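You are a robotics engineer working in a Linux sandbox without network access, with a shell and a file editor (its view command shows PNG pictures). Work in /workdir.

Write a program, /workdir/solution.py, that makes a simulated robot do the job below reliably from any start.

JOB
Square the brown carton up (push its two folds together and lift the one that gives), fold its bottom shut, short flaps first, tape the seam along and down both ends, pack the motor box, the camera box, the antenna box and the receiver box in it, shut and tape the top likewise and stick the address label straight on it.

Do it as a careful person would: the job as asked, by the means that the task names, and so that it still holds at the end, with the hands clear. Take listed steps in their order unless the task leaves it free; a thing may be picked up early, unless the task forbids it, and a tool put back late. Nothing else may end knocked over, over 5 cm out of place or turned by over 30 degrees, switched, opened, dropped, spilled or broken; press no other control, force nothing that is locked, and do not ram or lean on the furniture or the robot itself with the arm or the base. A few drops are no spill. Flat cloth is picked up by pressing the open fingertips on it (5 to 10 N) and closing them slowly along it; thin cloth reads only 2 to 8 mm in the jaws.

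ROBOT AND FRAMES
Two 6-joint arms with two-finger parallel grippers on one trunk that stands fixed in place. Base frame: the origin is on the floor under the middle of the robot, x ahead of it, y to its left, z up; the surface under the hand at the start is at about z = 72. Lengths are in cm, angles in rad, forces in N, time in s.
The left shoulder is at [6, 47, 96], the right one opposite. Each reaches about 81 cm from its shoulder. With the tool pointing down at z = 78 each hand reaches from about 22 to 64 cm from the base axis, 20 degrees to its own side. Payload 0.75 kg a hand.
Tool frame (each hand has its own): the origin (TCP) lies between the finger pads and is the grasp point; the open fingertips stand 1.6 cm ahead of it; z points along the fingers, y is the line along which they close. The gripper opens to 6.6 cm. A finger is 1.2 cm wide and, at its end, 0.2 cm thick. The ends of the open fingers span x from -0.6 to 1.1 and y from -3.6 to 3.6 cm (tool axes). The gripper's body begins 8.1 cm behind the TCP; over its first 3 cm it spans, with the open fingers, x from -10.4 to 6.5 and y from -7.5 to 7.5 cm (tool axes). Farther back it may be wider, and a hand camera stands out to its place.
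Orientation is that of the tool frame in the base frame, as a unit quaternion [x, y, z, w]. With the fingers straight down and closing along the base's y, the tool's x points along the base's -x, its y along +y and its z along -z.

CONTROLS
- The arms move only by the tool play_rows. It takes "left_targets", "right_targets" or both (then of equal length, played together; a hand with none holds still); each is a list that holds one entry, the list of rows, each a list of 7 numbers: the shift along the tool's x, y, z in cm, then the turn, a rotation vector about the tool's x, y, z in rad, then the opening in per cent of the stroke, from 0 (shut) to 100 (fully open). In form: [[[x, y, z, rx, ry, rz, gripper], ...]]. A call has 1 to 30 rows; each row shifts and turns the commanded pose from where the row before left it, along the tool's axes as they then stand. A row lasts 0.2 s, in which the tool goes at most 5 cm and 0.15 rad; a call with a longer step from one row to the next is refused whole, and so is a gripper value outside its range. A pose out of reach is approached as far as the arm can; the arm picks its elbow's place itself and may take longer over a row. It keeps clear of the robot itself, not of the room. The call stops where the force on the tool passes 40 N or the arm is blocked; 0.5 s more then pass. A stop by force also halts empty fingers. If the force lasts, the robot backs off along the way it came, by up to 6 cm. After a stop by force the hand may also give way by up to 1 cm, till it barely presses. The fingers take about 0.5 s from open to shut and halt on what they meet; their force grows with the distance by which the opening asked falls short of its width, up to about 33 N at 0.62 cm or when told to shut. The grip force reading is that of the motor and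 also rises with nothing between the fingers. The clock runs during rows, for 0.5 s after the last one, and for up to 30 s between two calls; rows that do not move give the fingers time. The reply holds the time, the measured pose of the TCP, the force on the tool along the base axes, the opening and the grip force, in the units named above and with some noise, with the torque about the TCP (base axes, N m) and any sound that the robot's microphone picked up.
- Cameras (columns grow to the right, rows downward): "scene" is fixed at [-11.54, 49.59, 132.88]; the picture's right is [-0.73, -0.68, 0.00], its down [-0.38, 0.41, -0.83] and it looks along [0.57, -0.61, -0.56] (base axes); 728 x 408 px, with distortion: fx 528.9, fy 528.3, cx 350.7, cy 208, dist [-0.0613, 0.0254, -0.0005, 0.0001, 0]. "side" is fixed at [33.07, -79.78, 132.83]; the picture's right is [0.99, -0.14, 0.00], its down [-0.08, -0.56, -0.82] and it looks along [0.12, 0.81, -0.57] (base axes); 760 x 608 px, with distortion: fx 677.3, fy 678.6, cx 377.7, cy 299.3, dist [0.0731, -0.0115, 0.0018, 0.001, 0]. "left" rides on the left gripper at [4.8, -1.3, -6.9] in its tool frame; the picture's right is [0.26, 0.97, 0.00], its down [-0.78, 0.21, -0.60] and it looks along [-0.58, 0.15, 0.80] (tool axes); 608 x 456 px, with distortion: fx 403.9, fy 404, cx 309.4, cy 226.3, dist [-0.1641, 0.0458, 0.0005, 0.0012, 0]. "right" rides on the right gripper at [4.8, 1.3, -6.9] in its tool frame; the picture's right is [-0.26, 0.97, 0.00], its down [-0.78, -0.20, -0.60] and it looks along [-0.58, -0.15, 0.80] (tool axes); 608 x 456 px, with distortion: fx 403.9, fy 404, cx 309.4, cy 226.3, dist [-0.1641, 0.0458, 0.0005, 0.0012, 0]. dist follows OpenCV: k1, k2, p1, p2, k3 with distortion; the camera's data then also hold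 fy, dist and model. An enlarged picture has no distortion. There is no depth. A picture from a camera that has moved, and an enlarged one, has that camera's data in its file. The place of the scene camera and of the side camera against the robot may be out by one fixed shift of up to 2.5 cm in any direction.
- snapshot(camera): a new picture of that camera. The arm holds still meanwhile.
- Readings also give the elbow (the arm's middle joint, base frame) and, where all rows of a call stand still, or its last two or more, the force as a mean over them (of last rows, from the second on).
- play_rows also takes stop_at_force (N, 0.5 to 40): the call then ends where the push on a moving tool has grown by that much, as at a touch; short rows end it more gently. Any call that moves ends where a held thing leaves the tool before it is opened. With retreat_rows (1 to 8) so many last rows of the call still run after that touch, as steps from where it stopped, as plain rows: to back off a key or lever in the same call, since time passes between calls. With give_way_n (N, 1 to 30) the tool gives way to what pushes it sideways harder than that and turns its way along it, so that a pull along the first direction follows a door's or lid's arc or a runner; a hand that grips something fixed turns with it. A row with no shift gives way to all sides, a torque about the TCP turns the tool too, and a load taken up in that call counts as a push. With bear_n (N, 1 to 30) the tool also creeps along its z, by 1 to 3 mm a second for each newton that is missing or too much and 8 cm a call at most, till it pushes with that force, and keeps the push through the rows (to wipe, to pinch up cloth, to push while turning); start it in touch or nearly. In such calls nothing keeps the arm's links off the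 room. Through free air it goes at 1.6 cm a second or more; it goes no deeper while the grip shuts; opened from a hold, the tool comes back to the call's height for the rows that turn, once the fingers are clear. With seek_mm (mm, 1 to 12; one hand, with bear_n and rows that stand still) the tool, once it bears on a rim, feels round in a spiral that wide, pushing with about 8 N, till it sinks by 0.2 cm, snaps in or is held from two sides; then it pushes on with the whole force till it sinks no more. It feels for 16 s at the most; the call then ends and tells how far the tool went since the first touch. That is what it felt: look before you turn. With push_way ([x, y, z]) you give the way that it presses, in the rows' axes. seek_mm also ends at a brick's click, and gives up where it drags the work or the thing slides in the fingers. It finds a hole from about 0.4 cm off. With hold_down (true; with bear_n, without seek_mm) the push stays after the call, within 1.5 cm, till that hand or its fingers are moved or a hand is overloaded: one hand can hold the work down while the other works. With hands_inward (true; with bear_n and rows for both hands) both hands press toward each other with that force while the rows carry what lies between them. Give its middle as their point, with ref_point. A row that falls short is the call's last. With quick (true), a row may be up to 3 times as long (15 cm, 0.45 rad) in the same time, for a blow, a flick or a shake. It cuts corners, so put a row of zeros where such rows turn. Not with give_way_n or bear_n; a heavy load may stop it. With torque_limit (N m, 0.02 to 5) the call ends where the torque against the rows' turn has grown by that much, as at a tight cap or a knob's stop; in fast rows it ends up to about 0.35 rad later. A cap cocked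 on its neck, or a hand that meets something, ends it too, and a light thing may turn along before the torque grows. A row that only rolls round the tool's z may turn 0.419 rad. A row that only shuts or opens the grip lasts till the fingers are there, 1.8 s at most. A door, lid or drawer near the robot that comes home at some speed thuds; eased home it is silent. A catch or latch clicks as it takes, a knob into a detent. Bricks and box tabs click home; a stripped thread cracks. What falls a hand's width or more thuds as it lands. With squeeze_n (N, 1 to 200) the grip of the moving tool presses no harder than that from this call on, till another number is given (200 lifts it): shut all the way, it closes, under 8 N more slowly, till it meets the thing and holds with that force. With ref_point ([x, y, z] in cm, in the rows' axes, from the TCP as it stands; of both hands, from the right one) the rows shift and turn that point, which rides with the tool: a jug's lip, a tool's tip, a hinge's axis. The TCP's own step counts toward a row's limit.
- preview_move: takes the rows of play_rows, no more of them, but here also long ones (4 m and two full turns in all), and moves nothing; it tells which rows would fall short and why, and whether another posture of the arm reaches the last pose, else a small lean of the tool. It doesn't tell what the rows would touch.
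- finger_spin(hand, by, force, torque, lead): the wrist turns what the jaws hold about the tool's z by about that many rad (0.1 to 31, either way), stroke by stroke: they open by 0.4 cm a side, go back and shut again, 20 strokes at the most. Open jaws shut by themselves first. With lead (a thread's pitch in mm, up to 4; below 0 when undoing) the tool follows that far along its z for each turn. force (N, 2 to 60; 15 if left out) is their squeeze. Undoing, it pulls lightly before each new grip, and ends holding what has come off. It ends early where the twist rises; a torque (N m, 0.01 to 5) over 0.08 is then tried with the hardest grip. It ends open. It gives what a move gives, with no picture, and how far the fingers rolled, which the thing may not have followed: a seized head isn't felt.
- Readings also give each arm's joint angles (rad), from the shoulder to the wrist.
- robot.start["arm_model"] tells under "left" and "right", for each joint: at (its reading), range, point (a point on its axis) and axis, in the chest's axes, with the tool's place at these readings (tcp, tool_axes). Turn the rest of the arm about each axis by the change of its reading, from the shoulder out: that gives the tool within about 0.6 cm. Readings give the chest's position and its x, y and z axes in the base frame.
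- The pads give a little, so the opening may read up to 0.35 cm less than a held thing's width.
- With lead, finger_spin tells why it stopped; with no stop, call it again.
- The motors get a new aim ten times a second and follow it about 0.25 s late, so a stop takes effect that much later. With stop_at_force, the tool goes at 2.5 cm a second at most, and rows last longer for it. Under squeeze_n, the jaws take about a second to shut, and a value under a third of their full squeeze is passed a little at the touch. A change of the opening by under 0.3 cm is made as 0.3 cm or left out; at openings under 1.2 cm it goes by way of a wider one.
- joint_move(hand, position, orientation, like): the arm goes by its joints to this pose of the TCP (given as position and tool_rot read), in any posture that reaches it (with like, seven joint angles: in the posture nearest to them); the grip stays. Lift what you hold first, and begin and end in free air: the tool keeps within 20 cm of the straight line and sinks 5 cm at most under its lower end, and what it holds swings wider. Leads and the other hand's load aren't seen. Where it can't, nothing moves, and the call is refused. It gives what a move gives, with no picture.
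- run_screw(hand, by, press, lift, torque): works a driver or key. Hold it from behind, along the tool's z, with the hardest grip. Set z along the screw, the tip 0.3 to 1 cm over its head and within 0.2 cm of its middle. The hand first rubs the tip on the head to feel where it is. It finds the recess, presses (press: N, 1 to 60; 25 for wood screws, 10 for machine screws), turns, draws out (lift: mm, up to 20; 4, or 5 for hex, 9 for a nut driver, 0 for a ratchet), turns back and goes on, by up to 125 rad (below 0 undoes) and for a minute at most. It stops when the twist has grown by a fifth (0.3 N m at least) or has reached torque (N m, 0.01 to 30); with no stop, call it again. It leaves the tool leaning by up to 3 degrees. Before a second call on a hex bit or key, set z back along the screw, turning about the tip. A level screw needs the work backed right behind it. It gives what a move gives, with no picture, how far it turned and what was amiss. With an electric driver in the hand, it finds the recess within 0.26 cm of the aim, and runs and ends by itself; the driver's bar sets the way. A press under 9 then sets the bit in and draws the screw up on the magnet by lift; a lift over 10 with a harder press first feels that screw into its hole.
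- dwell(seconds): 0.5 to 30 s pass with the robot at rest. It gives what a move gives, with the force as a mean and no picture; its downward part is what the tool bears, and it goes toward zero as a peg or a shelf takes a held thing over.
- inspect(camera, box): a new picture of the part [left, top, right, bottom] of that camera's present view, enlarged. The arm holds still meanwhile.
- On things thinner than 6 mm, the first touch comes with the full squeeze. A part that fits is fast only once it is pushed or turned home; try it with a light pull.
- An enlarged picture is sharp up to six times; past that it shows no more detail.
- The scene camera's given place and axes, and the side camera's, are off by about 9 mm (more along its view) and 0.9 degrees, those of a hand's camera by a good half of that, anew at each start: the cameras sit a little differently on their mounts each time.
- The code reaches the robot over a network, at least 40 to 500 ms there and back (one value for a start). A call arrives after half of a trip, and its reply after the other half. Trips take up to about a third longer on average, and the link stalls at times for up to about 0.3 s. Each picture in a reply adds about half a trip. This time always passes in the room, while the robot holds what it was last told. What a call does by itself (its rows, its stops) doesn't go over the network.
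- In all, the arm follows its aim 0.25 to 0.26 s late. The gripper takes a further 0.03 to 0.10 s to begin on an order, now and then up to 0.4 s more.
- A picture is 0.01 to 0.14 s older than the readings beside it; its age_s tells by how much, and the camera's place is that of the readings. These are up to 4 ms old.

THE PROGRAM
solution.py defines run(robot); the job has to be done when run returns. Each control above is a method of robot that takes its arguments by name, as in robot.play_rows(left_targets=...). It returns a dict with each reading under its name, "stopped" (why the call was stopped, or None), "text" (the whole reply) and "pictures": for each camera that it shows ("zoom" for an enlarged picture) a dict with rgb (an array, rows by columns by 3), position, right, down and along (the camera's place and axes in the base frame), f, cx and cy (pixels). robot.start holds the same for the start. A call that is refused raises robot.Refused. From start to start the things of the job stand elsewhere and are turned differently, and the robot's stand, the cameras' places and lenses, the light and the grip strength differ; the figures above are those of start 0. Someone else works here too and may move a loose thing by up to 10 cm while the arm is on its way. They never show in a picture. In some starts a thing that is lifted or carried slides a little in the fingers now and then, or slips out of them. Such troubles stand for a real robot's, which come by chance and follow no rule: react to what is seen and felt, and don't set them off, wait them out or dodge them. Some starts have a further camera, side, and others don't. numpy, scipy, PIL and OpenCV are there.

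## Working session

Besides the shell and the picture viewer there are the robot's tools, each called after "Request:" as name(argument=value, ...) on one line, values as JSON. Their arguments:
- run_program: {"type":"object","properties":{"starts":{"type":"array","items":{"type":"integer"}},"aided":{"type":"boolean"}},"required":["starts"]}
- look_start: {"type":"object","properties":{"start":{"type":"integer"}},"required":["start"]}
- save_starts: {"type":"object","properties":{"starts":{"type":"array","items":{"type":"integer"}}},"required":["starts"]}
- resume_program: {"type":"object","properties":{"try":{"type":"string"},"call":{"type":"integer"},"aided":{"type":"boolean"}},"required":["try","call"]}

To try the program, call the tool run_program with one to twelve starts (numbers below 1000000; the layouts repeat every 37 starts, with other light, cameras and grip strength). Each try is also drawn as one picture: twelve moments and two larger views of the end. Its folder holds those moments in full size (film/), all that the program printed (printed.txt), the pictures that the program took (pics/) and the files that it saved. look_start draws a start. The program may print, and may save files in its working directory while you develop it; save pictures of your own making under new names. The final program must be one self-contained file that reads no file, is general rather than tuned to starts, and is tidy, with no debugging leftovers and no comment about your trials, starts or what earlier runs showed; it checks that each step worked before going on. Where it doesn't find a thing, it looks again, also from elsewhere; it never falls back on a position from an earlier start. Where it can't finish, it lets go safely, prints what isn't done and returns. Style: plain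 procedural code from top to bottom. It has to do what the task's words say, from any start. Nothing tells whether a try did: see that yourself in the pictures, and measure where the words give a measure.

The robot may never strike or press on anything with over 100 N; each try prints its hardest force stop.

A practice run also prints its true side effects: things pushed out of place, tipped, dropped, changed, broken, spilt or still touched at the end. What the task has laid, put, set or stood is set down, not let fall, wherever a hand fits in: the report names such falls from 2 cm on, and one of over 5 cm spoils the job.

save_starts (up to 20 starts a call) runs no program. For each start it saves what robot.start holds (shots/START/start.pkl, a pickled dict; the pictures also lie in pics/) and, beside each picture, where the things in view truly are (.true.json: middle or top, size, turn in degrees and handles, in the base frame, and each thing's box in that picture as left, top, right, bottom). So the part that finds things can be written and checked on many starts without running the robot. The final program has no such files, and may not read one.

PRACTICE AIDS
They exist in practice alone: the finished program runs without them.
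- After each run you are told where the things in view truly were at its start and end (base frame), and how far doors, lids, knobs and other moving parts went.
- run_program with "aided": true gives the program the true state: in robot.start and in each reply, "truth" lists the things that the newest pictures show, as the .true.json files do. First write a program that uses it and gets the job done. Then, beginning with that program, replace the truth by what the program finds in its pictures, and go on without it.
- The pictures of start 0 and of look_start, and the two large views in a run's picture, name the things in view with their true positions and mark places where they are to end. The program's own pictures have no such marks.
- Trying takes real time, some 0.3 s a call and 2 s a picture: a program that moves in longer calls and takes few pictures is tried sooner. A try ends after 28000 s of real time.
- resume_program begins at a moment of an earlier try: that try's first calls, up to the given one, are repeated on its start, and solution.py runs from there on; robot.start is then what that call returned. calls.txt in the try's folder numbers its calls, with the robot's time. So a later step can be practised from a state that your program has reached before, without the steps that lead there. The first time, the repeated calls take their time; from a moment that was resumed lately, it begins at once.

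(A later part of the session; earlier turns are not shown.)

```bash
cd /workdir; cat src/2_sight.py src/3_things.py src/4_find.py
```

```text
# ---------------------------------------------------------------- pictures

LENS = {hand: vec(4.76, 1.26 * SIDE[hand], -8.52) for hand in HANDS}
GAZE = {hand: unit(vec(-0.58, -0.15 * SIDE[hand], 0.8)) for hand in HANDS}


def picture(hand):
    """A picture of a hand's camera without distortion, with the readings that belong to it."""
    shot = LINK["robot"].snapshot(camera=hand)["pictures"][hand]
    lens = np.array([[shot["f"], 0, shot["cx"]], [0, shot.get("fy", shot["f"]), shot["cy"]], [0, 0, 1]])
    rgb = cv2.undistort(shot["rgb"], lens, np.asarray(shot.get("dist", np.zeros(5)), float))
    axes = Rotation.from_matrix(np.column_stack([shot["right"], shot["down"], shot["along"]])).as_matrix()
    view = dict(hand=hand, rgb=rgb, lens=lens, read=(read_joints(hand), np.asarray(shot["position"], float), axes),
                arms={arm: (read_joints(arm), width(arm)) for arm in HANDS})
    place(view, ARM[hand]["offset"], ARM[hand]["mount"])
    hide_arms(view, 14 if "white" in ARM[hand] else 30)
    return view


def hide_arms(view, margin):
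    parts = [body(hand, q + ARM[hand]["offset"], opening) for hand, (q, opening) in view["arms"].items()]
    own = HANDS.index(view["hand"])
    view["hidden"] = cover(view, parts[own][:2] + parts[own][7:], margin) | cover(view, parts[1 - own], margin // 2)


def place(view, offset, mount):
    """Work out where the camera truly was, given the joints' offsets and the error of its mount."""
    q, eye, axes = view["read"]
    read_tip, read_tool = forward(view["hand"], q)
    tip, tool = forward(view["hand"], q + offset)
    view["eye"] = tip + tool @ (read_tool.T @ (eye - read_tip) + mount[:3])
    view["axes"] = tool @ read_tool.T @ axes @ cv2.Rodrigues(mount[3:])[0]


def project(view, points):
    seen = (points - view["eye"]) @ view["axes"]
    return (seen / np.maximum(seen[..., 2:], 0.5)) @ view["lens"][:2].T


def rays(view, pixels):
    return np.column_stack([pixels, np.ones(len(pixels))]) @ np.linalg.inv(view["lens"]).T @ view["axes"].T


def cover(view, shapes, margin=0, scale=1.0):
    """A mask of the pixels that convex sets of points cover."""
    mask = np.zeros([round(side * scale) for side in view["rgb"].shape[:2]], np.uint8)
    for points in shapes:
        points = points[(points - view["eye"]) @ view["axes"][:, 2] > 0.5]
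        if len(points) > 2:
            pixels = np.clip((project(view, points) + 0.5) * scale - 0.5, -4000, 4000)
            cv2.fillConvexPoly(mask, cv2.convexHull(np.round(pixels * 8).astype(np.int32)), 1, shift=3)
    return cv2.dilate(mask, np.ones((2 * margin + 1,) * 2, np.uint8)) > 0 if margin else mask > 0


# ---------------------------------------------------------------- calibration

def landmarks(view):
    grey = cv2.resize(cv2.cvtColor(view["rgb"], cv2.COLOR_RGB2GRAY), None, fx=2, fy=2, interpolation=cv2.INTER_CUBIC)
    mask = cv2.resize((~view["hidden"]).astype(np.uint8), grey.shape[::-1], interpolation=cv2.INTER_NEAREST)
    marks, looks = cv2.SIFT_create(1500, contrastThreshold=0.02).detectAndCompute(grey, mask)
    if len(marks) < 2:
        return np.zeros((0, 3)), None
    pixels = (np.array([mark.pt for mark in marks]) - 0.75) / 2
    return rays(view, pixels) @ view["axes"], looks


def crossing(eyes0, rays0, eyes1, rays1):
    """Where pairs of rays come nearest, and by what angle they miss each other."""
    rays0, rays1 = (r / np.linalg.norm(r, axis=1, keepdims=True) for r in (rays0, rays1))
    base, normal = eyes1 - eyes0, np.cross(rays0, rays1)
    square = (normal**2).sum(1) + 1e-9
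    depth = (np.cross(base, rays1) * normal).sum(1) / square
    spread = np.sqrt((np.cross(base, rays0)**2).sum(1) + (np.cross(base, rays1)**2).sum(1))
    return eyes0 + rays0 * depth[:, None], (base * normal).sum(1) / spread


def pair_landmarks(views):
    """Rows of (first view, second view, ray in the first, ray in the second) for landmarks seen twice."""
    marks, pairs = [landmarks(view) for view in views], []
    for i, j in itertools.combinations(range(len(views)), 2):
        if marks[i][1] is None or marks[j][1] is None or norm(views[i]["eye"] - views[j]["eye"]) < 3:
            continue
        alike = np.array([(a.queryIdx, a.trainIdx) for a, b in cv2.BFMatcher().knnMatch(marks[i][1], marks[j][1], k=2)
                          if a.distance < 0.72 * b.distance], int).reshape(-1, 2)
        first, second = marks[i][0][alike[:, 0]], marks[j][0][alike[:, 1]]
        points, miss = crossing(views[i]["eye"], first @ views[i]["axes"].T, views[j]["eye"], second @ views[j]["axes"].T)
        likely = (np.abs(miss) < 0.14) & (np.abs(points[:, 2] - TABLE - 10) < 35) & (points[:, 0] > 10)
        if likely.sum() >= 10:
            first, second = first[likely], second[likely]
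            fits = cv2.findEssentialMat(first[:, :2], second[:, :2], np.eye(3), cv2.RANSAC, 0.999, 0.003)[1]
            if fits is not None and fits.sum() >= 10:
                kept = np.flatnonzero(fits)
                pairs += [(i, j, *first[k], *second[k]) for k in kept[::1 + len(kept) // 120]]
    return np.array(pairs).reshape(-1, 8)


def calibrate(views):
    """Find the joints' offsets and the cameras' mount errors that make all views agree.

    Returns the landmarks' places, or None where the pictures do not settle it.
    """
    pairs = pair_landmarks(views)
    if len(pairs) < 150:
        return None
    i, j = pairs[:, :2].astype(int).T
    usual = np.tile(np.r_[np.radians([0.7, 0.7, 0.9, 2.5, 2.5, 2.5]), [0.5] * 3, [0.009] * 3], 2)

    def cross(x):
        for view in views:
            errors = (x * usual).reshape(2, 2, 6)[HANDS.index(view["hand"])]
            place(view, *errors)
        eyes, axes = (np.array([view[key] for view in views]) for key in ("eye", "axes"))
        return crossing(eyes[i], np.einsum("nij,nj->ni", axes[i], pairs[:, 2:5]), eyes[j], np.einsum("nij,nj->ni", axes[j], pairs[:, 5:]))

    x = np.zeros(24)
    for noise in (0.05, 0.02, 0.008, 0.004, 0.002, 0.0015):
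        def misfit(x):
            miss = cross(x)[1] / noise
            return np.r_[np.sign(miss) * np.sqrt(np.log1p(miss**2)), x]
        x = least_squares(misfit, x, method="lm", max_nfev=150).x
    points, miss = cross(x)
    good = np.abs(miss) < 0.003
    if good.mean() < 0.6:
        return None
    for hand, (offset, mount) in zip(HANDS, (x * usual).reshape(2, 2, 6)):
        ARM[hand]["q"] = ARM[hand]["q"] + offset - ARM[hand]["offset"]
        ARM[hand].update(offset=offset, mount=mount)
    for view in views:
        hide_arms(view, 14)
    for hand in HANDS:
        shades = np.vstack([shade(view)[~view["hidden"][::2, ::2]] for view in views if view["hand"] == hand])
        ARM[hand]["white"] = np.median(shades[(shades[:, 2] > 70) & (np.hypot(*shades.T[:2]) < 0.25)], axis=0)
    return points[good]


# ---------------------------------------------------------------- matching shapes to colours

# hue, its spread either way (degrees) and the least strength, in the plane of log(red/green) and log(blue/green)
COLOURS = dict(brown=(-55, 16, 0.23), orange=(-57, 22, 0.3), red=(-4, 20, 0.17), yellow=(-81, 14, 0.28),
               green=(-147, 26, 0.13), blue=(130, 30, 0.28))


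def shade(view):
    """A half-size picture of log(red/green), log(blue/green) and brightness."""
    red, green, blue = cv2.split(cv2.resize(view["rgb"].astype(np.float32), None, fx=0.5, fy=0.5, interpolation=cv2.INTER_AREA) + 5)
    return np.dstack([np.log(red / green), np.log(blue / green), (red + green + blue) / 3])


def filled(likeness):
    """A colour's map with the print and glare filled in that lie between its patches."""
    _, patches, stats, _ = cv2.connectedComponentsWithStats((likeness > 0.2).astype(np.uint8))
    mask = (patches > 0) & (stats[patches, cv2.CC_STAT_AREA] >= 5)
    count, groups = cv2.connectedComponents(cv2.dilate(mask.astype(np.uint8), np.ones((21, 21), np.uint8)))
    inside = np.full(likeness.shape, -1, np.float32)
    for group in range(1, count):
        cv2.fillConvexPoly(inside, cv2.convexHull(np.argwhere(mask & (groups == group))[:, ::-1].astype(np.int32)), 0.6)
    return np.maximum(likeness, inside)


def solid(likeness):
    """A colour's map with everything filled in that it encloses."""
    outlines, _ = cv2.findContours((likeness > 0).astype(np.uint8), cv2.RETR_EXTERNAL, cv2.CHAIN_APPROX_SIMPLE)
    inside = cv2.drawContours(np.zeros(likeness.shape, np.uint8), outlines, -1, 1, cv2.FILLED)
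    return np.where(cv2.erode(inside, np.ones((3, 3), np.uint8)), 1, likeness)


def tint(view, colour):
    """From -1 to 1, how much each pixel of the half-size picture has a colour; 0 where an arm hides it."""
    if colour not in view:
        white = ARM[view["hand"]]["white"]
        a, b, light = np.moveaxis(shade(view) - white * (1, 1, 0), -1, 0)
        strength = np.hypot(a, b)
        if colour.endswith(" box"):
            likeness = filled(tint(view, colour[:-4]))
        elif colour == "carton":
            likeness = solid(tint(view, "brown"))
        elif colour in COLOURS:
            hue, spread, least = COLOURS[colour]
            off = np.abs(wrap(np.degrees(np.arctan2(b, a)) - hue))
            likeness = np.minimum.reduce([(spread - off) / 5, (strength / least - 1) * 3, (light - 16) / 5])
        elif colour == "white":
            likeness = np.minimum((light / white[2] - 0.85) * 5, (0.19 - strength) * 15)
        else:
            likeness = np.minimum((0.68 - light / white[2]) * 8, (0.4 - strength) * 10)
        view[colour] = (np.clip(likeness, -1, 1) * ~view["hidden"][::2, ::2]).astype(np.float32)
    return view[colour]


def agreement(views, layers):
    """The sum of the tints under coloured shapes, listed from front to back, and the number of pixels that show."""
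    total = count = 0
    for view in views:
        free = ~view["hidden"][::2, ::2]
        for colour, shapes in layers:
            mask = cover(view, shapes, scale=0.5) & free
            total, count, free = total + tint(view, colour)[mask].sum(), count + np.count_nonzero(mask), free & ~mask
    return total, count


def fit(views, model, guesses, steps, bonus=0.0):
    """The values for which a model's shapes best cover their colours, and their mean tint there.

    The bonus makes up for print and glare, which leave parts of a thing without its colour.
    """
    guesses, steps = np.atleast_2d(guesses).astype(float), np.diag(steps)
    views = [view for view in views if agreement([view], model(*guesses[0]))[1] > 40]

    def misfit(x):
        total, count = agreement(views, model(*x @ steps))
        return -total - bonus * count

    def improve(x, size):
        simplex = x + np.vstack([0 * x, size * np.eye(len(x))])
        return minimize(misfit, x, method="Nelder-Mead", options=dict(initial_simplex=simplex, xatol=0.04, fatol=np.inf, maxfev=250)).x

    best = min((improve(x, 1) for x in guesses @ np.linalg.inv(steps)), key=misfit)
    best = improve(improve(best, -0.6), 0.25) @ steps
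    total, count = agreement(views, model(*best))
    return best, total / (count + 100)


def in_view(views, parts):
    """Whether the pictures between them show most of the corners of some blocks."""
    points = np.vstack([corners(part) for part in parts])
    shown = np.zeros(len(points), bool)
    for view in views:
        columns, rows = np.clip(project(view, points) + 1, 0, np.add(view["hidden"].shape[::-1], 1)).astype(int).T
        shown |= ~np.pad(view["hidden"], 1, constant_values=True)[rows, columns]
    return shown.mean() >= 0.7


def spot(views, height, patches, middle, radius, yaws):
    """Search the plane at a height for a pattern of coloured rectangles (colour, x, y, length, width, weight).

    Returns x, y and yaw of the best place within a radius of the middle.
    """
    cell, rim = 0.5, int(max(np.hypot(abs(x) + length / 2, abs(y) + wide / 2) for _, x, y, length, wide, _ in patches) * 2) + 1
    line = np.arange(-int(radius / cell) - rim, int(radius / cell) + rim + 1) * cell
    ground = np.stack(np.meshgrid(middle[0] + line, middle[1] + line, [height], indexing="ij"), -1)[:, :, 0]
    pixels = [((project(view, ground) - 0.5) / 2).astype(np.float32) for view in views]
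    maps = {}
    for colour in {patch[0] for patch in patches}:
        layers = [cv2.remap(tint(view, colour), where, None, cv2.INTER_LINEAR) for view, where in zip(views, pixels)]
        maps[colour] = sum(layers) / (sum(np.abs(layer) for layer in layers) + 0.5)
    near = np.stack(np.meshgrid(*[np.arange(-rim, rim + 1) * cell] * 2, indexing="ij"), -1)
    outside = np.hypot(*np.meshgrid(line, line)) > radius
    found = []
    for yaw in yaws:
        local, score = near @ turn(Z, yaw)[:2, :2], 0
        for colour, x, y, length, wide, weight in patches:
            inside = (np.abs(local - (x, y)) < (length / 2, wide / 2)).all(-1).astype(np.float32)
            score = score + weight * cv2.filter2D(maps[colour], -1, inside / inside.sum())
        i, j = np.unravel_index(np.argmax(score - 99 * outside), outside.shape)
        found.append((score[i, j], *ground[i, j, :2], yaw))
    return np.array(max(found)[1:])


# ---------------------------------------------------------------- the things

BOXES = {"motor box": ("blue box", (5.2, 5.2, 4.0)), "camera box": ("yellow box", (5.6, 4.4, 3.6)),
         "antenna box": ("green box", (9.2, 3.8, 2.8)), "receiver box": ("red box", (6.6, 4.4, 2.4))}
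LENGTH, BREADTH, HEIGHT, CARD, TOP = 22.74, 15.66, 10.1, 0.36, 5.3
SHORT_FLAP, LONG_FLAP = 6.84, 7.6
FLAPS = ("near", "right", "far", "left")
UNFOLDED = dict.fromkeys((*FLAPS, "under"), 0)
LABEL_HEIGHT, GUN_HEIGHT = 79.5, 74.9
CIRCLE = np.array([heading(angle) for angle in range(0, 360, 20)])


def placed(x, y, z, yaw, parts):
    """Blocks given as (middle, size) in a thing's own axes, put in the base frame."""
    axes = turn(Z, yaw)
    return [block(vec(x, y, z) + axes @ middle, axes, size) for middle, size in parts]


def find_box(name, views, middle, radius):
    """Look for a box within a radius of a point on the surface that it stands on."""
    colour, size = BOXES[name]

    def parts(x, y, yaw):
        return placed(x, y, middle[2], yaw, [(Z * size[2] / 2, size)])

    guess = spot(views, middle[2] + size[2] - 0.5, [(colour, 0, 0, *size[:2], 1), (colour, 0, 0, size[0] + 5, size[1] + 5, -1)],
                 middle, radius, range(0, 180, 10))
    guesses = [guess + (0, 0, more) for more in (0, 45, 90, 135)]
    found, quality = fit(views, lambda *x: [(colour, [corners(part) for part in parts(*x)])], guesses, (0.6, 0.6, 10), 0.3)
    if quality < 0.2 or not in_view(views, parts(*found)):
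        return False
    WORLD[name], JOB[name] = parts(*found), (vec(*found[:2], middle[2]), found[2])
    return True


def flat_carton(x, y, yaw):
    return placed(x, y, TABLE, yaw, [((0, 0, 0.45), (36.3, HEIGHT, 0.9)), ((-3.7, 0, 0.2), (28.9, HEIGHT + 2 * SHORT_FLAP, 0.4)),
                                     ((-7.4, 0, 0.2), (21.5, HEIGHT + 2 * LONG_FLAP, 0.4)),
                                     ((7.4, 0, 1.1), (21.5, HEIGHT + 2 * LONG_FLAP, 0.4))])


def find_flat_carton(views, middle, radius):
    guess = spot(views, TABLE + 0.7, [("brown", 0, 0, 36, 25, 1), ("brown", 0, 0, 42, 31, -0.5)], middle, radius, range(-160, -19, 5))
    found, quality = fit(views, lambda *x: [("brown", [corners(part) for part in flat_carton(*x)])], guess, (1, 1, 3))
    if quality < 0.75 or not in_view(views, flat_carton(*found)):
        return False
    WORLD["carton"], JOB["flat carton"] = flat_carton(*found), (vec(*found[:2], TABLE), found[2])
    return True


def carton_frame(carton):
    """The middle of the carton and its axes: along the seam, across it, and toward the flaps that are worked on."""
    u, place = heading(carton["yaw"]), vec(carton["x"], carton["y"], TABLE)
    if carton["lying"]:
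        return place + BREADTH / 2 * (cos(carton["shear"]) * u + sin(carton["shear"]) * Z), np.column_stack([u, Z, np.cross(u, Z)])
    return place + Z * (HEIGHT / 2 + (0.2 if carton["under"] else LONG_FLAP)), turn(Z, carton["yaw"])


def carton_faces(carton):
    """The walls and flaps as quadrangles; a flap's angle is 0 in line with its wall and 90 when shut."""
    slant = heading(carton["shear"]) * BREADTH / 2
    folds = [X * LENGTH / 2 * a + slant * b for a, b in ((-1, -1), (1, -1), (1, 1), (-1, 1), (-1, -1))]
    faces = []
    for a, b, depth, flap in zip(folds, folds[1:], (LONG_FLAP, SHORT_FLAP) * 2, FLAPS):
        along = unit(b - a)
        inward = vec(-along[1], along[0], 0)
        faces.append([a - Z * HEIGHT / 2, b - Z * HEIGHT / 2, b + Z * HEIGHT / 2, a + Z * HEIGHT / 2])
        for way, angle in ((Z, carton[flap]), (-Z, carton["under"])):
            hinge = way * (HEIGHT / 2 + 0.4 * max(sin(angle), 0))
            rim = hinge + depth * (way * cos(angle) + inward * sin(angle))
            faces.append([a + 0.5 * along + hinge, b - 0.5 * along + hinge, b - 0.5 * along + rim, a + 0.5 * along + rim])
    middle, axes = carton_frame(carton)
    return middle + np.array(faces) @ axes.T


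def set_carton(**changes):
    """Note what is known of the carton, and keep the arms clear of it."""
    carton = JOB["carton"] = {**JOB.get("carton", {}), **changes}
    axes = turn(Z, carton["yaw"])
    local = carton_faces(carton).reshape(-1, 3) @ axes
    WORLD["carton"] = [block(axes @ (local.min(0) + local.max(0)) / 2, axes, np.ptp(local, axis=0))]


def find_carton(free, views, radius):
    """Fit the squared carton's place, and the angles named in `free`, to the pictures."""
    names = [name for name in ("x", "y", "yaw", *free) if name not in FLAPS]
    carton, steps = dict(JOB["carton"]), (1.5, 1.5, 5, 12)[:len(names)]

    def model(*values, **changes):
        faces = carton_faces({**carton, **dict(zip(names, values)), **changes})
        return [("carton", [*faces, faces[::3].reshape(-1, 3)])]

    guess = vec(*[carton[name] for name in names])
    around = [guess + np.pad((*heading(way)[:2] * radius * 0.6, yaw), (0, len(names) - 3)) for way in (0, 90, 180, 270) for yaw in (-30, 30)]
    around += [guess + (0, aside, 0, 30 - guess[3]) for aside in (-8, 0, 8) if "shear" in free]
    for guesses, least in ((guess, 0.88), ([guess, *around], 0.77)):
        found, quality = fit(views, model, guesses, steps)
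        flaps = [flap for flap in FLAPS if flap in free]
        for flap in flaps * 2:
            expected = JOB["carton"][flap]
            carton[flap] = max(expected + np.arange(-180, 181, 6), key=lambda angle: -1e9 if not -95 < angle < 100 else
                               agreement(views, model(*found, **{flap: angle}))[0] - 2 * abs(angle - expected))
            found, quality = fit(views, model, found, np.divide(steps, 2)) if flap == flaps[-1] else (found, quality)
        if quality > least and all(found[3:] < 100):
            set_carton(**{**carton, **dict(zip(names, found))})
            return in_view(views, WORLD["carton"])
    return False


def find_label(views, middle, radius, least=0.45):
    """Look for the label on its feeder; its yaw points toward the feeder."""
    def parts(x, y, yaw):
        return placed(x, y, LABEL_HEIGHT, yaw, [((0, 0, 0), (9, 6, 0.05)), ((4.15, 0, -3.75), (10.9, 11.7, 7.5))])

    patches = [("white", 1.5, 0, 6, 6, 1.5), ("dark", 7.2, 0, 5, 11.5, 1), ("dark", 2, 4.5, 6, 2.6, 0.5), ("dark", 2, -4.5, 6, 2.6, 0.5)]
    guess = spot(views, LABEL_HEIGHT, patches, middle, radius, range(-50, 51, 5))
    found, quality = fit(views, lambda *x: [(colour, [corners(part)]) for colour, part in zip(("white", "dark"), parts(*x))],
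                         guess, (0.6, 0.6, 4))
    if quality < least or not in_view(views, parts(*found)[:1]):
        return False
    WORLD["label"], WORLD["feeder"] = parts(*found)[:1], placed(*found[:2], LABEL_HEIGHT, found[2], [((3.8, 0, -3.75), (12, 11.8, 7.5))])
    JOB["label"] = vec(*found[:2], LABEL_HEIGHT), found[2]
    return True


def gun_layers(origin, axes):
    """The tape gun's coloured parts, seen from the side of its red hub; its x runs from the handle to the roller."""
    def drum(radius, low, high):
        return origin + np.vstack([vec(3.85, 1, z) + radius * CIRCLE for z in (low, high)]) @ axes.T

    handle = corners(block(origin + axes @ vec(-8.55, -1.6, 0), axes, (12.6, 2.1, 3.4)))
    return [("red", [drum(3.55, 2.4, 2.5), handle]), ("orange", [drum(5.4, -2.4, 2.4)])]


def gun_parts(origin, axes):
    parts = [((-8.5, -1.6, 0), (12.8, 2.2, 3.6)), ((3.85, 1, 0), (10.7, 6, 5.8)), ((3.85, 1, 0), (6, 10.7, 5.8)), ((11.4, -3.2, 0), (8.6, 6.1, 5.8))]
    return [block(origin + axes @ middle, axes, size) for middle, size in parts]


def find_gun(views, middle, radius):
    patches = [("red", 3.85, 1, 5, 5, 1), ("red", -8.5, -1.6, 12, 2, 1), ("orange", 3.85, 1, 11, 11, 1.5), ("red", -8.5, -1.6, 14, 7, -1)]
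    guess = spot(views, TABLE + 5, patches, middle, radius, range(-60, 61, 5))
    (x, y, yaw), quality = fit(views, lambda x, y, yaw: gun_layers(vec(x, y, GUN_HEIGHT), turn(Z, yaw)), guess, (0.6, 0.6, 3), 0.2)
    parts = gun_parts(vec(x, y, GUN_HEIGHT), turn(Z, yaw))
    if quality < (0.4 if radius > 5 else 0.1) or not in_view(views, parts[:2]):
        return False
    WORLD["gun"], JOB["gun"] = parts, (vec(x, y, GUN_HEIGHT), yaw)
    return True


def find_leaflet(points):
    """The tall leaflet at the back, as a block behind the leaning plane that holds the most landmarks."""
    points = np.array([point for point in points if point[0] > 55 and abs(point[1] + 15) < 45 and gap(point[None]) > 1.8]).reshape(-1, 3)
    planes = []
    for yaw in range(-40, 41, 2):
        depths = points @ turn(Z, yaw) @ turn(Y, 20) @ X
        planes += [(np.sum(np.abs(depths - depth) < 0.6), yaw, depth) for depth in depths[::10]]
    count, yaw, depth = max(planes, default=(0, 0, 0))
    if count < 40:
        return block((80, -15, TABLE), np.eye(3), (36, 70, 56))
    axes = turn(Z, yaw) @ turn(Y, 20)
    local = points @ axes
    left = np.percentile(local[np.abs(local[:, 0] - depth) < 0.6, 1], 95) + 3
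    foot = (TABLE - depth * axes[2, 0]) / axes[2, 2]
    return block(axes @ vec(depth + 10, left - 23, foot + 13), axes, (20, 46, 32))


# ---------------------------------------------------------------- looking

SIGHT = {hand: frame(vec(-0.43, -0.12 * SIDE[hand], 0.9), Y) for hand in HANDS}
SURVEY = {
    "left": [(0.78, 0.15, 1.3, 0.42, 1.1, 1.03), (0.77, 0.53, 0.82, 0.11, 1.68, 0.44), (0.65, 0.6, 1.08, 0.06, 1.23, -0.9),
             (0.86, 0.19, 1.18, -0.58, 1.79, -1.64), (0.99, 0.34, 1.65, -1.13, 1.08, -0.97), (0.91, 0.19, 1.77, -0.53, 0.74, -0.89),
             (-0.03, 0.02, 1.83, 0.98, 1.67, 0.28), (-0.45, 0.14, 2.23, 1.61, 1.62, 0.32)],
    "right": [(0.82, 0.2, 1.48, -0.1, 1.56, 1.27), (0.21, 0.03, 1.75, 0.89, 1.37, 1.0), (-0.14, 0.06, 1.6, 1.15, 1.26, 1.27),
              (-0.36, 0.51, 1.62, 1.42, 1.83, 0.97), (-0.44, 0.07, 1.52, 0.26, 2.0, -0.37), (0.16, 0.02, 2.07, 0.86, 1.04, -0.89),
              (0.74, 0.12, 1.47, -0.1, 1.21, -0.61), (0.64, 0.59, 0.84, 0.22, 1.54, -0.29)]}


def viewpoint(hand, point, far, around, used, line):
    """The nearest free posture from which a hand's camera sees a point, not close to the places used before.

    Where a line is given, the camera looks along it from its own end if it can.
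    """
    options = []
    for slope, azimuth, roll in itertools.product((48, 60, 72), range(0, 360, 30), range(0, 360, 30)):
        eye = point + far * (cos(slope) * heading(azimuth) + sin(slope) * Z)
        tool = frame(point - eye, heading(roll + 15)) @ SIGHT[hand].T
        q = inverse(hand, eye - tool @ LENS[hand], tool)
        if q is not None and ease(hand, q) > 0.2 and abs(q[3]) < 2 and all(norm(eye - other) > far / 2 for other in used):
            askew = 0.01 * abs(slope - 60) if line is None else 0.05 * slope + 0.04 * abs(wrap(azimuth - bearing(SIDE[hand] * line)))
            options.append((effort(q, ARM[hand]["q"]) + askew, eye, q))
    other_arm = cKDTree(np.vstack(body(OTHER[hand], around, OPEN)))
    for _, eye, q in sorted(options, key=lambda option: option[0]):
        sight = np.linspace(point, eye, 12)
        if (room(hand, q, OPEN) > 3 and other_arm.query(np.vstack(body(hand, q, OPEN) + [sight[4:]]))[0].min() > 5.5
                and gap(sight[2:], ("carton", "gun")) > 1):
            return q, eye
    return None, None


def locate(name, find, hands, point, far, line=None):
    """Look at a point with some hands' cameras till `find` makes out the thing, each time from elsewhere and farther off."""
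    used, views = [], []
    for more in (0, 6, 14, 20):
        postures = {hand: ARM[hand]["q"] if hand in hands or busy(hand) else REST for hand in HANDS}
        ready = []
        for hand in hands:
            q, eye = viewpoint(hand, point, far + more, postures[OTHER[hand]], used, line)
            if q is not None:
                postures[hand], ready, used = q, ready + [hand], used + [eye]
        travel({hand: (q, OPEN) for hand, q in postures.items() if not busy(hand)})
        views = [view for view in views if view["hand"] not in ready] + [picture(hand) for hand in ready]
        if views and find(views, 12 + more):
            return views
    raise Trouble(f"the {name} is not to be seen")


def look_round():
    """Calibrate the arms from pictures all round the table and find the things in them."""
    WORLD["unseen"] = [block((50, 0, TABLE), np.eye(3), (80, 200, 22)), block((80, 0, TABLE), np.eye(3), (36, 200, 56))]
    views = []
    for order in (1, -1):
        for postures in list(zip(*SURVEY.values()))[::order]:
            travel({hand: (np.array(q) - (0, 0.1 * (order < 0), 0, 0, 0, 0), OPEN) for hand, q in zip(HANDS, postures)})
            views += [picture(hand) for hand in HANDS]
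        points = calibrate(views)
        if points is not None:
            break
    else:
        raise Trouble("the pictures do not show enough to calibrate the arms")
    searches = {"label": (find_label, "left", vec(55, 16, LABEL_HEIGHT), 22), "gun": (find_gun, "right", vec(50, -55, TABLE), 22),
                "flat carton": (find_flat_carton, "right", vec(44, -22, TABLE), 22)}
    searches.update({name: (partial(find_box, name), "left", vec(43, 12, TABLE), 32) for name in BOXES})
    for name, (find, hand, middle, radius) in searches.items():
        if not find(views, middle, radius):
            locate(name, lambda views, _: find(views, middle, radius), [hand], middle, 42)
    del WORLD["unseen"]
    WORLD["leaflet"] = [find_leaflet(points)]
```

```bash
cd /workdir; cat src/7_turn.py src/8_flaps.py src/9a_pack.py
```

```text
# ---------------------------------------------------------------- turning the carton

def choose_bench():
    """The place of the table where the standing carton and both hands have the most room."""
    u, options = -Y, []
    swept = np.vstack([(15.5 * CIRCLE + Z * z) @ frame(u, Z).T + 17 * Z for z in (-11.6, -6, 0, 6, 11.6)] + [14 * CIRCLE + Z * z for z in (1, 7)])
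    for foot in (vec(x, y, TABLE) for x in np.arange(37, 42) for y in range(-17, -7)):
        rooms = [clearance(hand, [clamp_pose(hand, foot + rise * Z, u, roll, 0, back) for back in (0, 2.5)], OPEN, ("carton",))
                 for hand in HANDS for rise, roll in ((12.6, 85), (9.1, 75), (9, 255))]
        options.append((min(gap(foot + swept, ("table", "carton")), *rooms, 2.2) - 0.1 * abs(foot[0] - 39.5) - 0.05 * abs(foot[1] + 10), foot))
    JOB["bench"] = max(options, key=lambda option: option[0])[1]


def clamp(point, yaw, rolls, tilt, back=0.0, force=0.0):
    u = heading(yaw)
    return {hand: at(*clamp_pose(hand, point, u, roll, tilt, back), push=-SIDE[hand] * force * u) for hand, roll in zip(HANDS, rolls)}


def check_clamp():
    print('   span', norm(pose("left")[0] - pose("right")[0]))
    if abs(norm(pose("left")[0] - pose("right")[0]) - LENGTH) > 1.6:
        raise Trouble("the hands do not hold the carton")


def roll_carton(start, end, height, openings, force):
    """Clamp the carton between the hands, roll it over at a height and set it down; start and end are (point, yaw, rolls, tilt)."""
    def part_way(k, z):
        point, *angles = (a + (b - a) * k for a, b in zip(start, end))
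        return vec(*point[:2], z), *angles

    reach({hand: at(tip + 5 * Z, tool, openings[hand]) for hand, (tip, tool, _, _) in clamp(*start, 3).items()})
    move(clamp(*start, 2))
    settle(*HANDS)
    move(clamp(*start, 0.2), *[clamp(*start, 0.2, force)] * 3, clamp(start[0] + 1.5 * Z, *start[1:], 0.2, force), speed=0.6)
    check_clamp()
    lifted = [clamp(*part_way(k, height), 0.2, force) for k in np.linspace(0, 1, int(max(end[2] - start[2]) / 10) + 2)]
    move(*lifted, clamp(*part_way(1, end[0][2] + 1.2), 0.2, force), speed=1.5, swing=0.09)
    check_clamp()
    move(*[clamp(*end, 0.2, force)] * 2, *[clamp(*end, 0.2)] * 2, clamp(*end, 1.5), speed=0.6)
    move(clamp(*end, 3), clamp(end[0] + 5 * Z, *end[1:], 3.5))


def stand_up():
    """Square the lying carton and stand it on the bench with its bottom flaps up; the shut left hand is only a pivot."""
    square_up()
    middle, bench = carton_frame(JOB["carton"])[0], JOB["bench"]
    start, end = (middle + 0.8 * Z, JOB["carton"]["yaw"], vec(12, 12), 7), (bench + vec(0.8, 0, 12.6), -90, vec(85, 106), 0)
    roll_carton(start, end, 89, dict(left=0, right=OPEN), 9)
    set_carton(x=bench[0], y=bench[1], yaw=-90, lying=False, shear=90)


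def corner_hold(hand, point, yaw, skew, tilt, back, force, lead):
    """A hand astride one of two opposite upright edges; `yaw` is the seam's way to the left and `skew`, 1 or -1, picks the diagonal."""
    s, corner, bisector = SIDE[hand], turn(Z, yaw) @ vec(LENGTH, skew * BREADTH, 0) / 2, yaw + 45 * skew
    facing = (bisector + 95) / 2
    inward = s * heading(facing)
    tip = point - s * (corner - 2 * heading(2 * bisector - facing)) - (0.4 + back) * inward
    return at(tip, frame(inward * cos(tilt) - Z * sin(tilt), np.cross(Z, inward)), 4, s * force * turn(Z, -lead) @ unit(corner))


def twist_carton(by, force):
    """Slide the standing carton to the bench while turning it by as much of an angle as one hold allows.

    Between two holds it stands farther from the robot's deck, if there is room.
    """
    middle, yaw, goal = carton_frame(JOB["carton"])[0], JOB["carton"]["yaw"], JOB["bench"]
    holds = []
    for skew in (1, -1):
        diagonal = 102 + wrap(yaw + 34.6 * skew - 102, 180)
        if 44 < diagonal < 160:
            holds.append((np.clip(by, 48 - diagonal, 158 - diagonal), diagonal - 34.6 * skew, skew))
    step, start, skew = min(holds, key=lambda hold: abs(by - hold[0]))
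    if abs(by - step) > 7:
        places = np.linspace(vec(39.5, -10, TABLE), goal, 6)
        goal = next((place for place in places if gap(place + 14 * CIRCLE + 4 * Z, ("table", "carton")) > 1.5), goal)
    shares = np.linspace(0, 1, 12)

    def hold(hand, tilts, k, back=0.0, force=0.0, rise=0.0):
        point = middle + (3 + rise) * Z + k * (goal - middle) * (1, 1, 0)
        return corner_hold(hand, point, start + k * step, skew, np.interp(k, (0, 1), tilts), back, force, np.clip(k * step, -12, 12))

    def merit(hand, tilts):
        poses = [hold(hand, tilts, *place)[:2] for place in [(0, 4, 0, 5), (0, 3), *zip(shares), (1, 3), (1, 4, 0, 5)]]
        clear = clearance(hand, poses, 4, ("carton",))
        if clear < 0.5:
            return clear - 9
        return min(0.25, *[ease(hand, inverse(hand, *target)) for target in poses]) - 0.001 * abs(tilts[0] - tilts[1]) - 0.001 * tilts[0]

    tilts = {hand: max(itertools.product((30, 40, 50, 60, 70), repeat=2), key=partial(merit, hand)) for hand in HANDS}

    def stage(*place):
        return {hand: hold(hand, tilts[hand], *place) for hand in HANDS}

    reach(stage(0, 4, 0, 5))
    move(stage(0, 2.5))
    settle(*HANDS, within=0.3)
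    move(stage(0), *[stage(0, 0, force)] * 2, speed=0.7)
    move(*[stage(k, 0, force) for k in shares], speed=1.4)
    move(stage(1)); twlog('eased', start + step)
    move(stage(1, 3), speed=1.4)
    move(stage(1, 4, 0, 5))
    set_carton(x=goal[0], y=goal[1], yaw=yaw + step)


def centre_carton(*free):
    """Look at the standing carton, and bring it to the bench with u to the right if it is not there; returns its middle and u."""
    for _ in range(7):
        middle, u = locate_carton(*free)
        off = wrap(-90 - JOB["carton"]["yaw"] - 30) + 30
        bench, force = JOB["bench"], 9 if JOB["carton"]["under"] else 5
        if abs(off) < 7 and norm((middle - bench)[:2]) < 1.8:
            return middle, u
        twist_carton(off, force)
    raise Trouble("the carton does not turn into place")


def swap_ends():
    """Name the carton's ends the other way round, so that centring it turns it half round."""
    carton = JOB["carton"]
    set_carton(yaw=carton["yaw"] - 180, **{flap: carton[other] for flap, other in zip(FLAPS, FLAPS[2:] + FLAPS[:2])})


def turn_over():
    """Turn the carton from its taped bottom up to its open top up."""
    middle, _ = centre_carton()
    bench = JOB["bench"]
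    roll_carton((middle - 3.5 * Z, JOB["carton"]["yaw"], vec(75, 75), 0), (bench + 9 * Z, -90, vec(255, 255), 0), 92, dict(left=OPEN, right=OPEN), 7)
    set_carton(x=bench[0], y=bench[1], yaw=-90, **{**UNFOLDED, "under": 90})


# ---------------------------------------------------------------- the flaps

def flap_axes(outward, angle):
    """The way along a flap from its hinge and the normal of its outer face."""
    return Z * cos(angle) - outward * sin(angle), outward * cos(angle) + Z * sin(angle)


def spring(stiffness, angle, lever):
    """The force with which a flap that is folded for the first time pushes back."""
    return stiffness * np.radians(0.425 * abs(angle) + 5.4) / lever


def short_flap_stage(middle, u, angle, off=0.0, rise=0.0):
    """Each hand's inner finger on a short flap; past the level, the outer finger closes on the wall and pinches the fold."""
    v, stage = np.cross(Z, u), {}
    opening = OPEN if angle <= 90 else np.clip(4.8 * sin(angle) - 0.3 * cos(angle) + np.interp(angle, (100, 125), (1.6, 0.3)), 1.2, OPEN)
    force = spring(50, angle, 4.8) if angle > -5 and not off else 0
    for hand in HANDS:
        along, normal = flap_axes(SIDE[hand] * u, angle)
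        tip = middle + SIDE[hand] * (11.2 + opening / 2) * u + 3.5 * v + (5.25 + rise) * Z + 4.8 * along + (0.3 + off) * normal
        stage[hand] = at(tip, frame(v * sin(25) - Z * cos(25), -u), opening, -force * (normal if angle < 90 else Z * sin(angle)))
    return stage


def fold_short_flaps(middle, u):
    """Fold both short flaps right in, so that they spring back to about level."""
    stage = partial(short_flap_stage, middle, u)
    reach(stage(-20, 2, 2))
    move(stage(-20, 1))
    settle(*HANDS)
    move(*[stage(angle) for angle in range(-17, 169, 5)], *[{hand: at(*target[:2], 0, NONE) for hand, target in stage(175).items()}] * 4)
    move(*[{hand: at(opening=4.6, push=NONE) for hand in HANDS}] * 3)
    move(stage(100, 1), stage(60, 3), stage(60, 3, 8), speed=1.5)
    set_carton(left=95, right=95)


def long_flap_target(hand, top, u, way, angle, opening, moment=0.0, off=0.0, rise=0.0):
    """A hand that comes down along the seam and bends its long flap inward (way 1) or outward (-1) with a fingertip.

    Open, it stands astride the flap. The two hands push in one line, so that the carton neither slides nor twists.
    """
    outward, inward = SIDE[hand] * np.cross(Z, u), -SIDE[hand] * u
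    along, normal = flap_axes(way * outward, way * angle)
    tip = 7.65 * outward + 5.4 * along
    if way * angle < 0:
        tip, normal = 7.65 * outward + LONG_FLAP * along - 2.2 * Z, way * outward
    tip += (0.4 + off) * normal - way * opening / 2 * outward + (0.4 - np.interp(angle, (20, 60), (0, 1)) * (opening > 0)) * inward + rise * Z
    return at(top + tip, frame((0.8 + 0.15 * way) * inward - Z, outward), opening, -moment / 5.4 * normal)


def bend_long_flaps(top, u, end, astride=True):
    """Bend both long flaps at once to an angle; they spring back about half way."""
    way, starts = np.sign(end), vec(JOB["carton"]["near"], JOB["carton"]["far"])

    def stage(share, moment=0.0, off=0.0, rise=0.0):
        angles = starts + share * (end - starts)
        openings = np.interp(way * angles, (5, 35), (4.6, 2.5)) * astride
        return {hand: long_flap_target(hand, top, u, way, angle, opening, moment, off, rise) for hand, angle, opening in zip(HANDS, angles, openings)}

    reach(stage(0, 0, 1.7, 6))
    move(stage(0, 0, 1.7), speed=1.5)
    settle(*HANDS, within=0.3)
    for k in range(4): move(*[stage(share, np.interp(share, (0, 0.3, 0.9, 1), (0, 25, 33, 33 if astride else 48))) for share in np.linspace(k/4, (k+1)/4, 6)], speed=1); flog(end)
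    move(stage(0.9), stage(0.55, 0, 0.5), stage(0.5, 0, 0.8, 6), speed=1.2)
    set_carton(near=0.55 * end, far=0.55 * end)


def lift_off(hand, by):
    tip = aim(hand)[0]
    move({hand: at(tip + 0.5 * Z, push=NONE)}, {hand: at(tip + by)}, speed=2)


def fold_flaps():
    """Fold the short flaps and then the long ones, till the pictures show all four folded."""
    for _ in range(6):
        middle, u = centre_carton(*FLAPS)
        near, right, far, left = (JOB["carton"][flap] for flap in FLAPS)
        if min(near, far) > 39:
            return
        if min(left, right) < 60 and max(near, far) < 20:
            fold_short_flaps(middle, u)
        elif min(near, far) < 18:
            bend_long_flaps(middle + 5.5 * Z, u, 60)
        else:
            bend_long_flaps(middle + 5.5 * Z, u, 90, astride=False)
    raise Trouble("the flaps do not stay folded")


def hold_flaps(top, u):
    """Press both long flaps down near the left end, with one of the left hand's fingers on each."""
    tool, point = frame(u - Z, -np.cross(Z, u)), top - 8 * u
    reach({"left": at(point + 9 * Z, tool, OPEN)})
    go("left", point + 5 * Z)
    settle("left")
    move({"left": at(point + 3 * Z, push=-3 * Z)}, *[{"left": at(point + 0.2 * Z, opening=5, push=-16 * Z)}] * 2, speed=0.7)
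    set_carton(near=90, far=90)
    if not -1.3 < (pose("left")[0] - top)[2] < 1.2:
        raise Trouble("the long flaps do not lie flat")


# ---------------------------------------------------------------- packing

PACKING = {"motor box": (2.2, -3.5), "camera box": (2.3, 3.4), "antenna box": (-5.7, -3.4), "receiver box": (-4.9, 2.6)}
FLOOR = TABLE + 0.8


def pack_box(name):
    """Set a box down in its corner of the carton; the hand leans toward the middle, where there is room for it."""
    middle, u = centre_carton(*FLAPS)
    if max(JOB["carton"]["near"], JOB["carton"]["far"]) > -18:
        bend_long_flaps(middle + 5.5 * Z, u, -72)
        middle, u = centre_carton(*FLAPS)
    (along, across), size, v = PACKING[name], vec(*BOXES[name][1]), np.cross(Z, u)
    views = locate_box(name, ["right"])
    grasps = [(Z * max(size[2] - 1.8, 0.9) - (abs(along) - np.clip(abs(along), 2.5, 3.3)) * end * X, frame(-Z, -end * Y)) for end in (1, -1)]
    opening = min(size[1] + 2.2, OPEN)

    def merit(grasp):
        poses = [above(*box_pose(JOB[name], *grasp), rise) for rise in (0, 6)]
        clear = min(clearance("right", poses, opening, (name, "deck")), 1)
        return clear if clear < 0 else clear + min(ease("right", inverse("right", *poses[0])), 0.5) - 0.1 * poses[0][1][0, 0]

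    tip, tool = max(grasps, key=merit)
    take_box(name, views, "right", tip, tool, opening)
    axes = turn(u, 12.5 * np.sign(across)) @ turn(Z, bearing(along * tool[0, 0] * u))
    foot = vec(*middle[:2], FLOOR + 0.11 * size[1]) + along * u + across * v
    tip, tool = foot + axes @ tip, axes @ tool
    reach({"right": at(tip + 21 * Z, tool)})
    go("right", tip + 12 * Z)
    settle("right")
    go("right", tip + 2 * Z, speed=1.5)
    go("right", tip - 0.2 * Z, speed=0.6)
    check_hold("right", name)
    if (pose("right")[0] - tip)[2] > 1:
        go("right", tip + 21 * Z, speed=2)
        raise Trouble(f"something is in the way of the {name}")
    release("right", size[1] + 1)
    JOB[name] = foot, bearing(u)
    go("right", tip + 8 * Z, speed=2)
    total, count = agreement([picture("right")], [(BOXES[name][0], [corners(block(foot + size[2] / 2 * Z, turn(Z, bearing(u)), size))])])
    go("right", tip + 19 * Z)
    print('   in carton', total / (count + 1), count)
    if total <= -0.6 * count:
        raise Trouble(f"the {name} is not to be seen in the carton")
```

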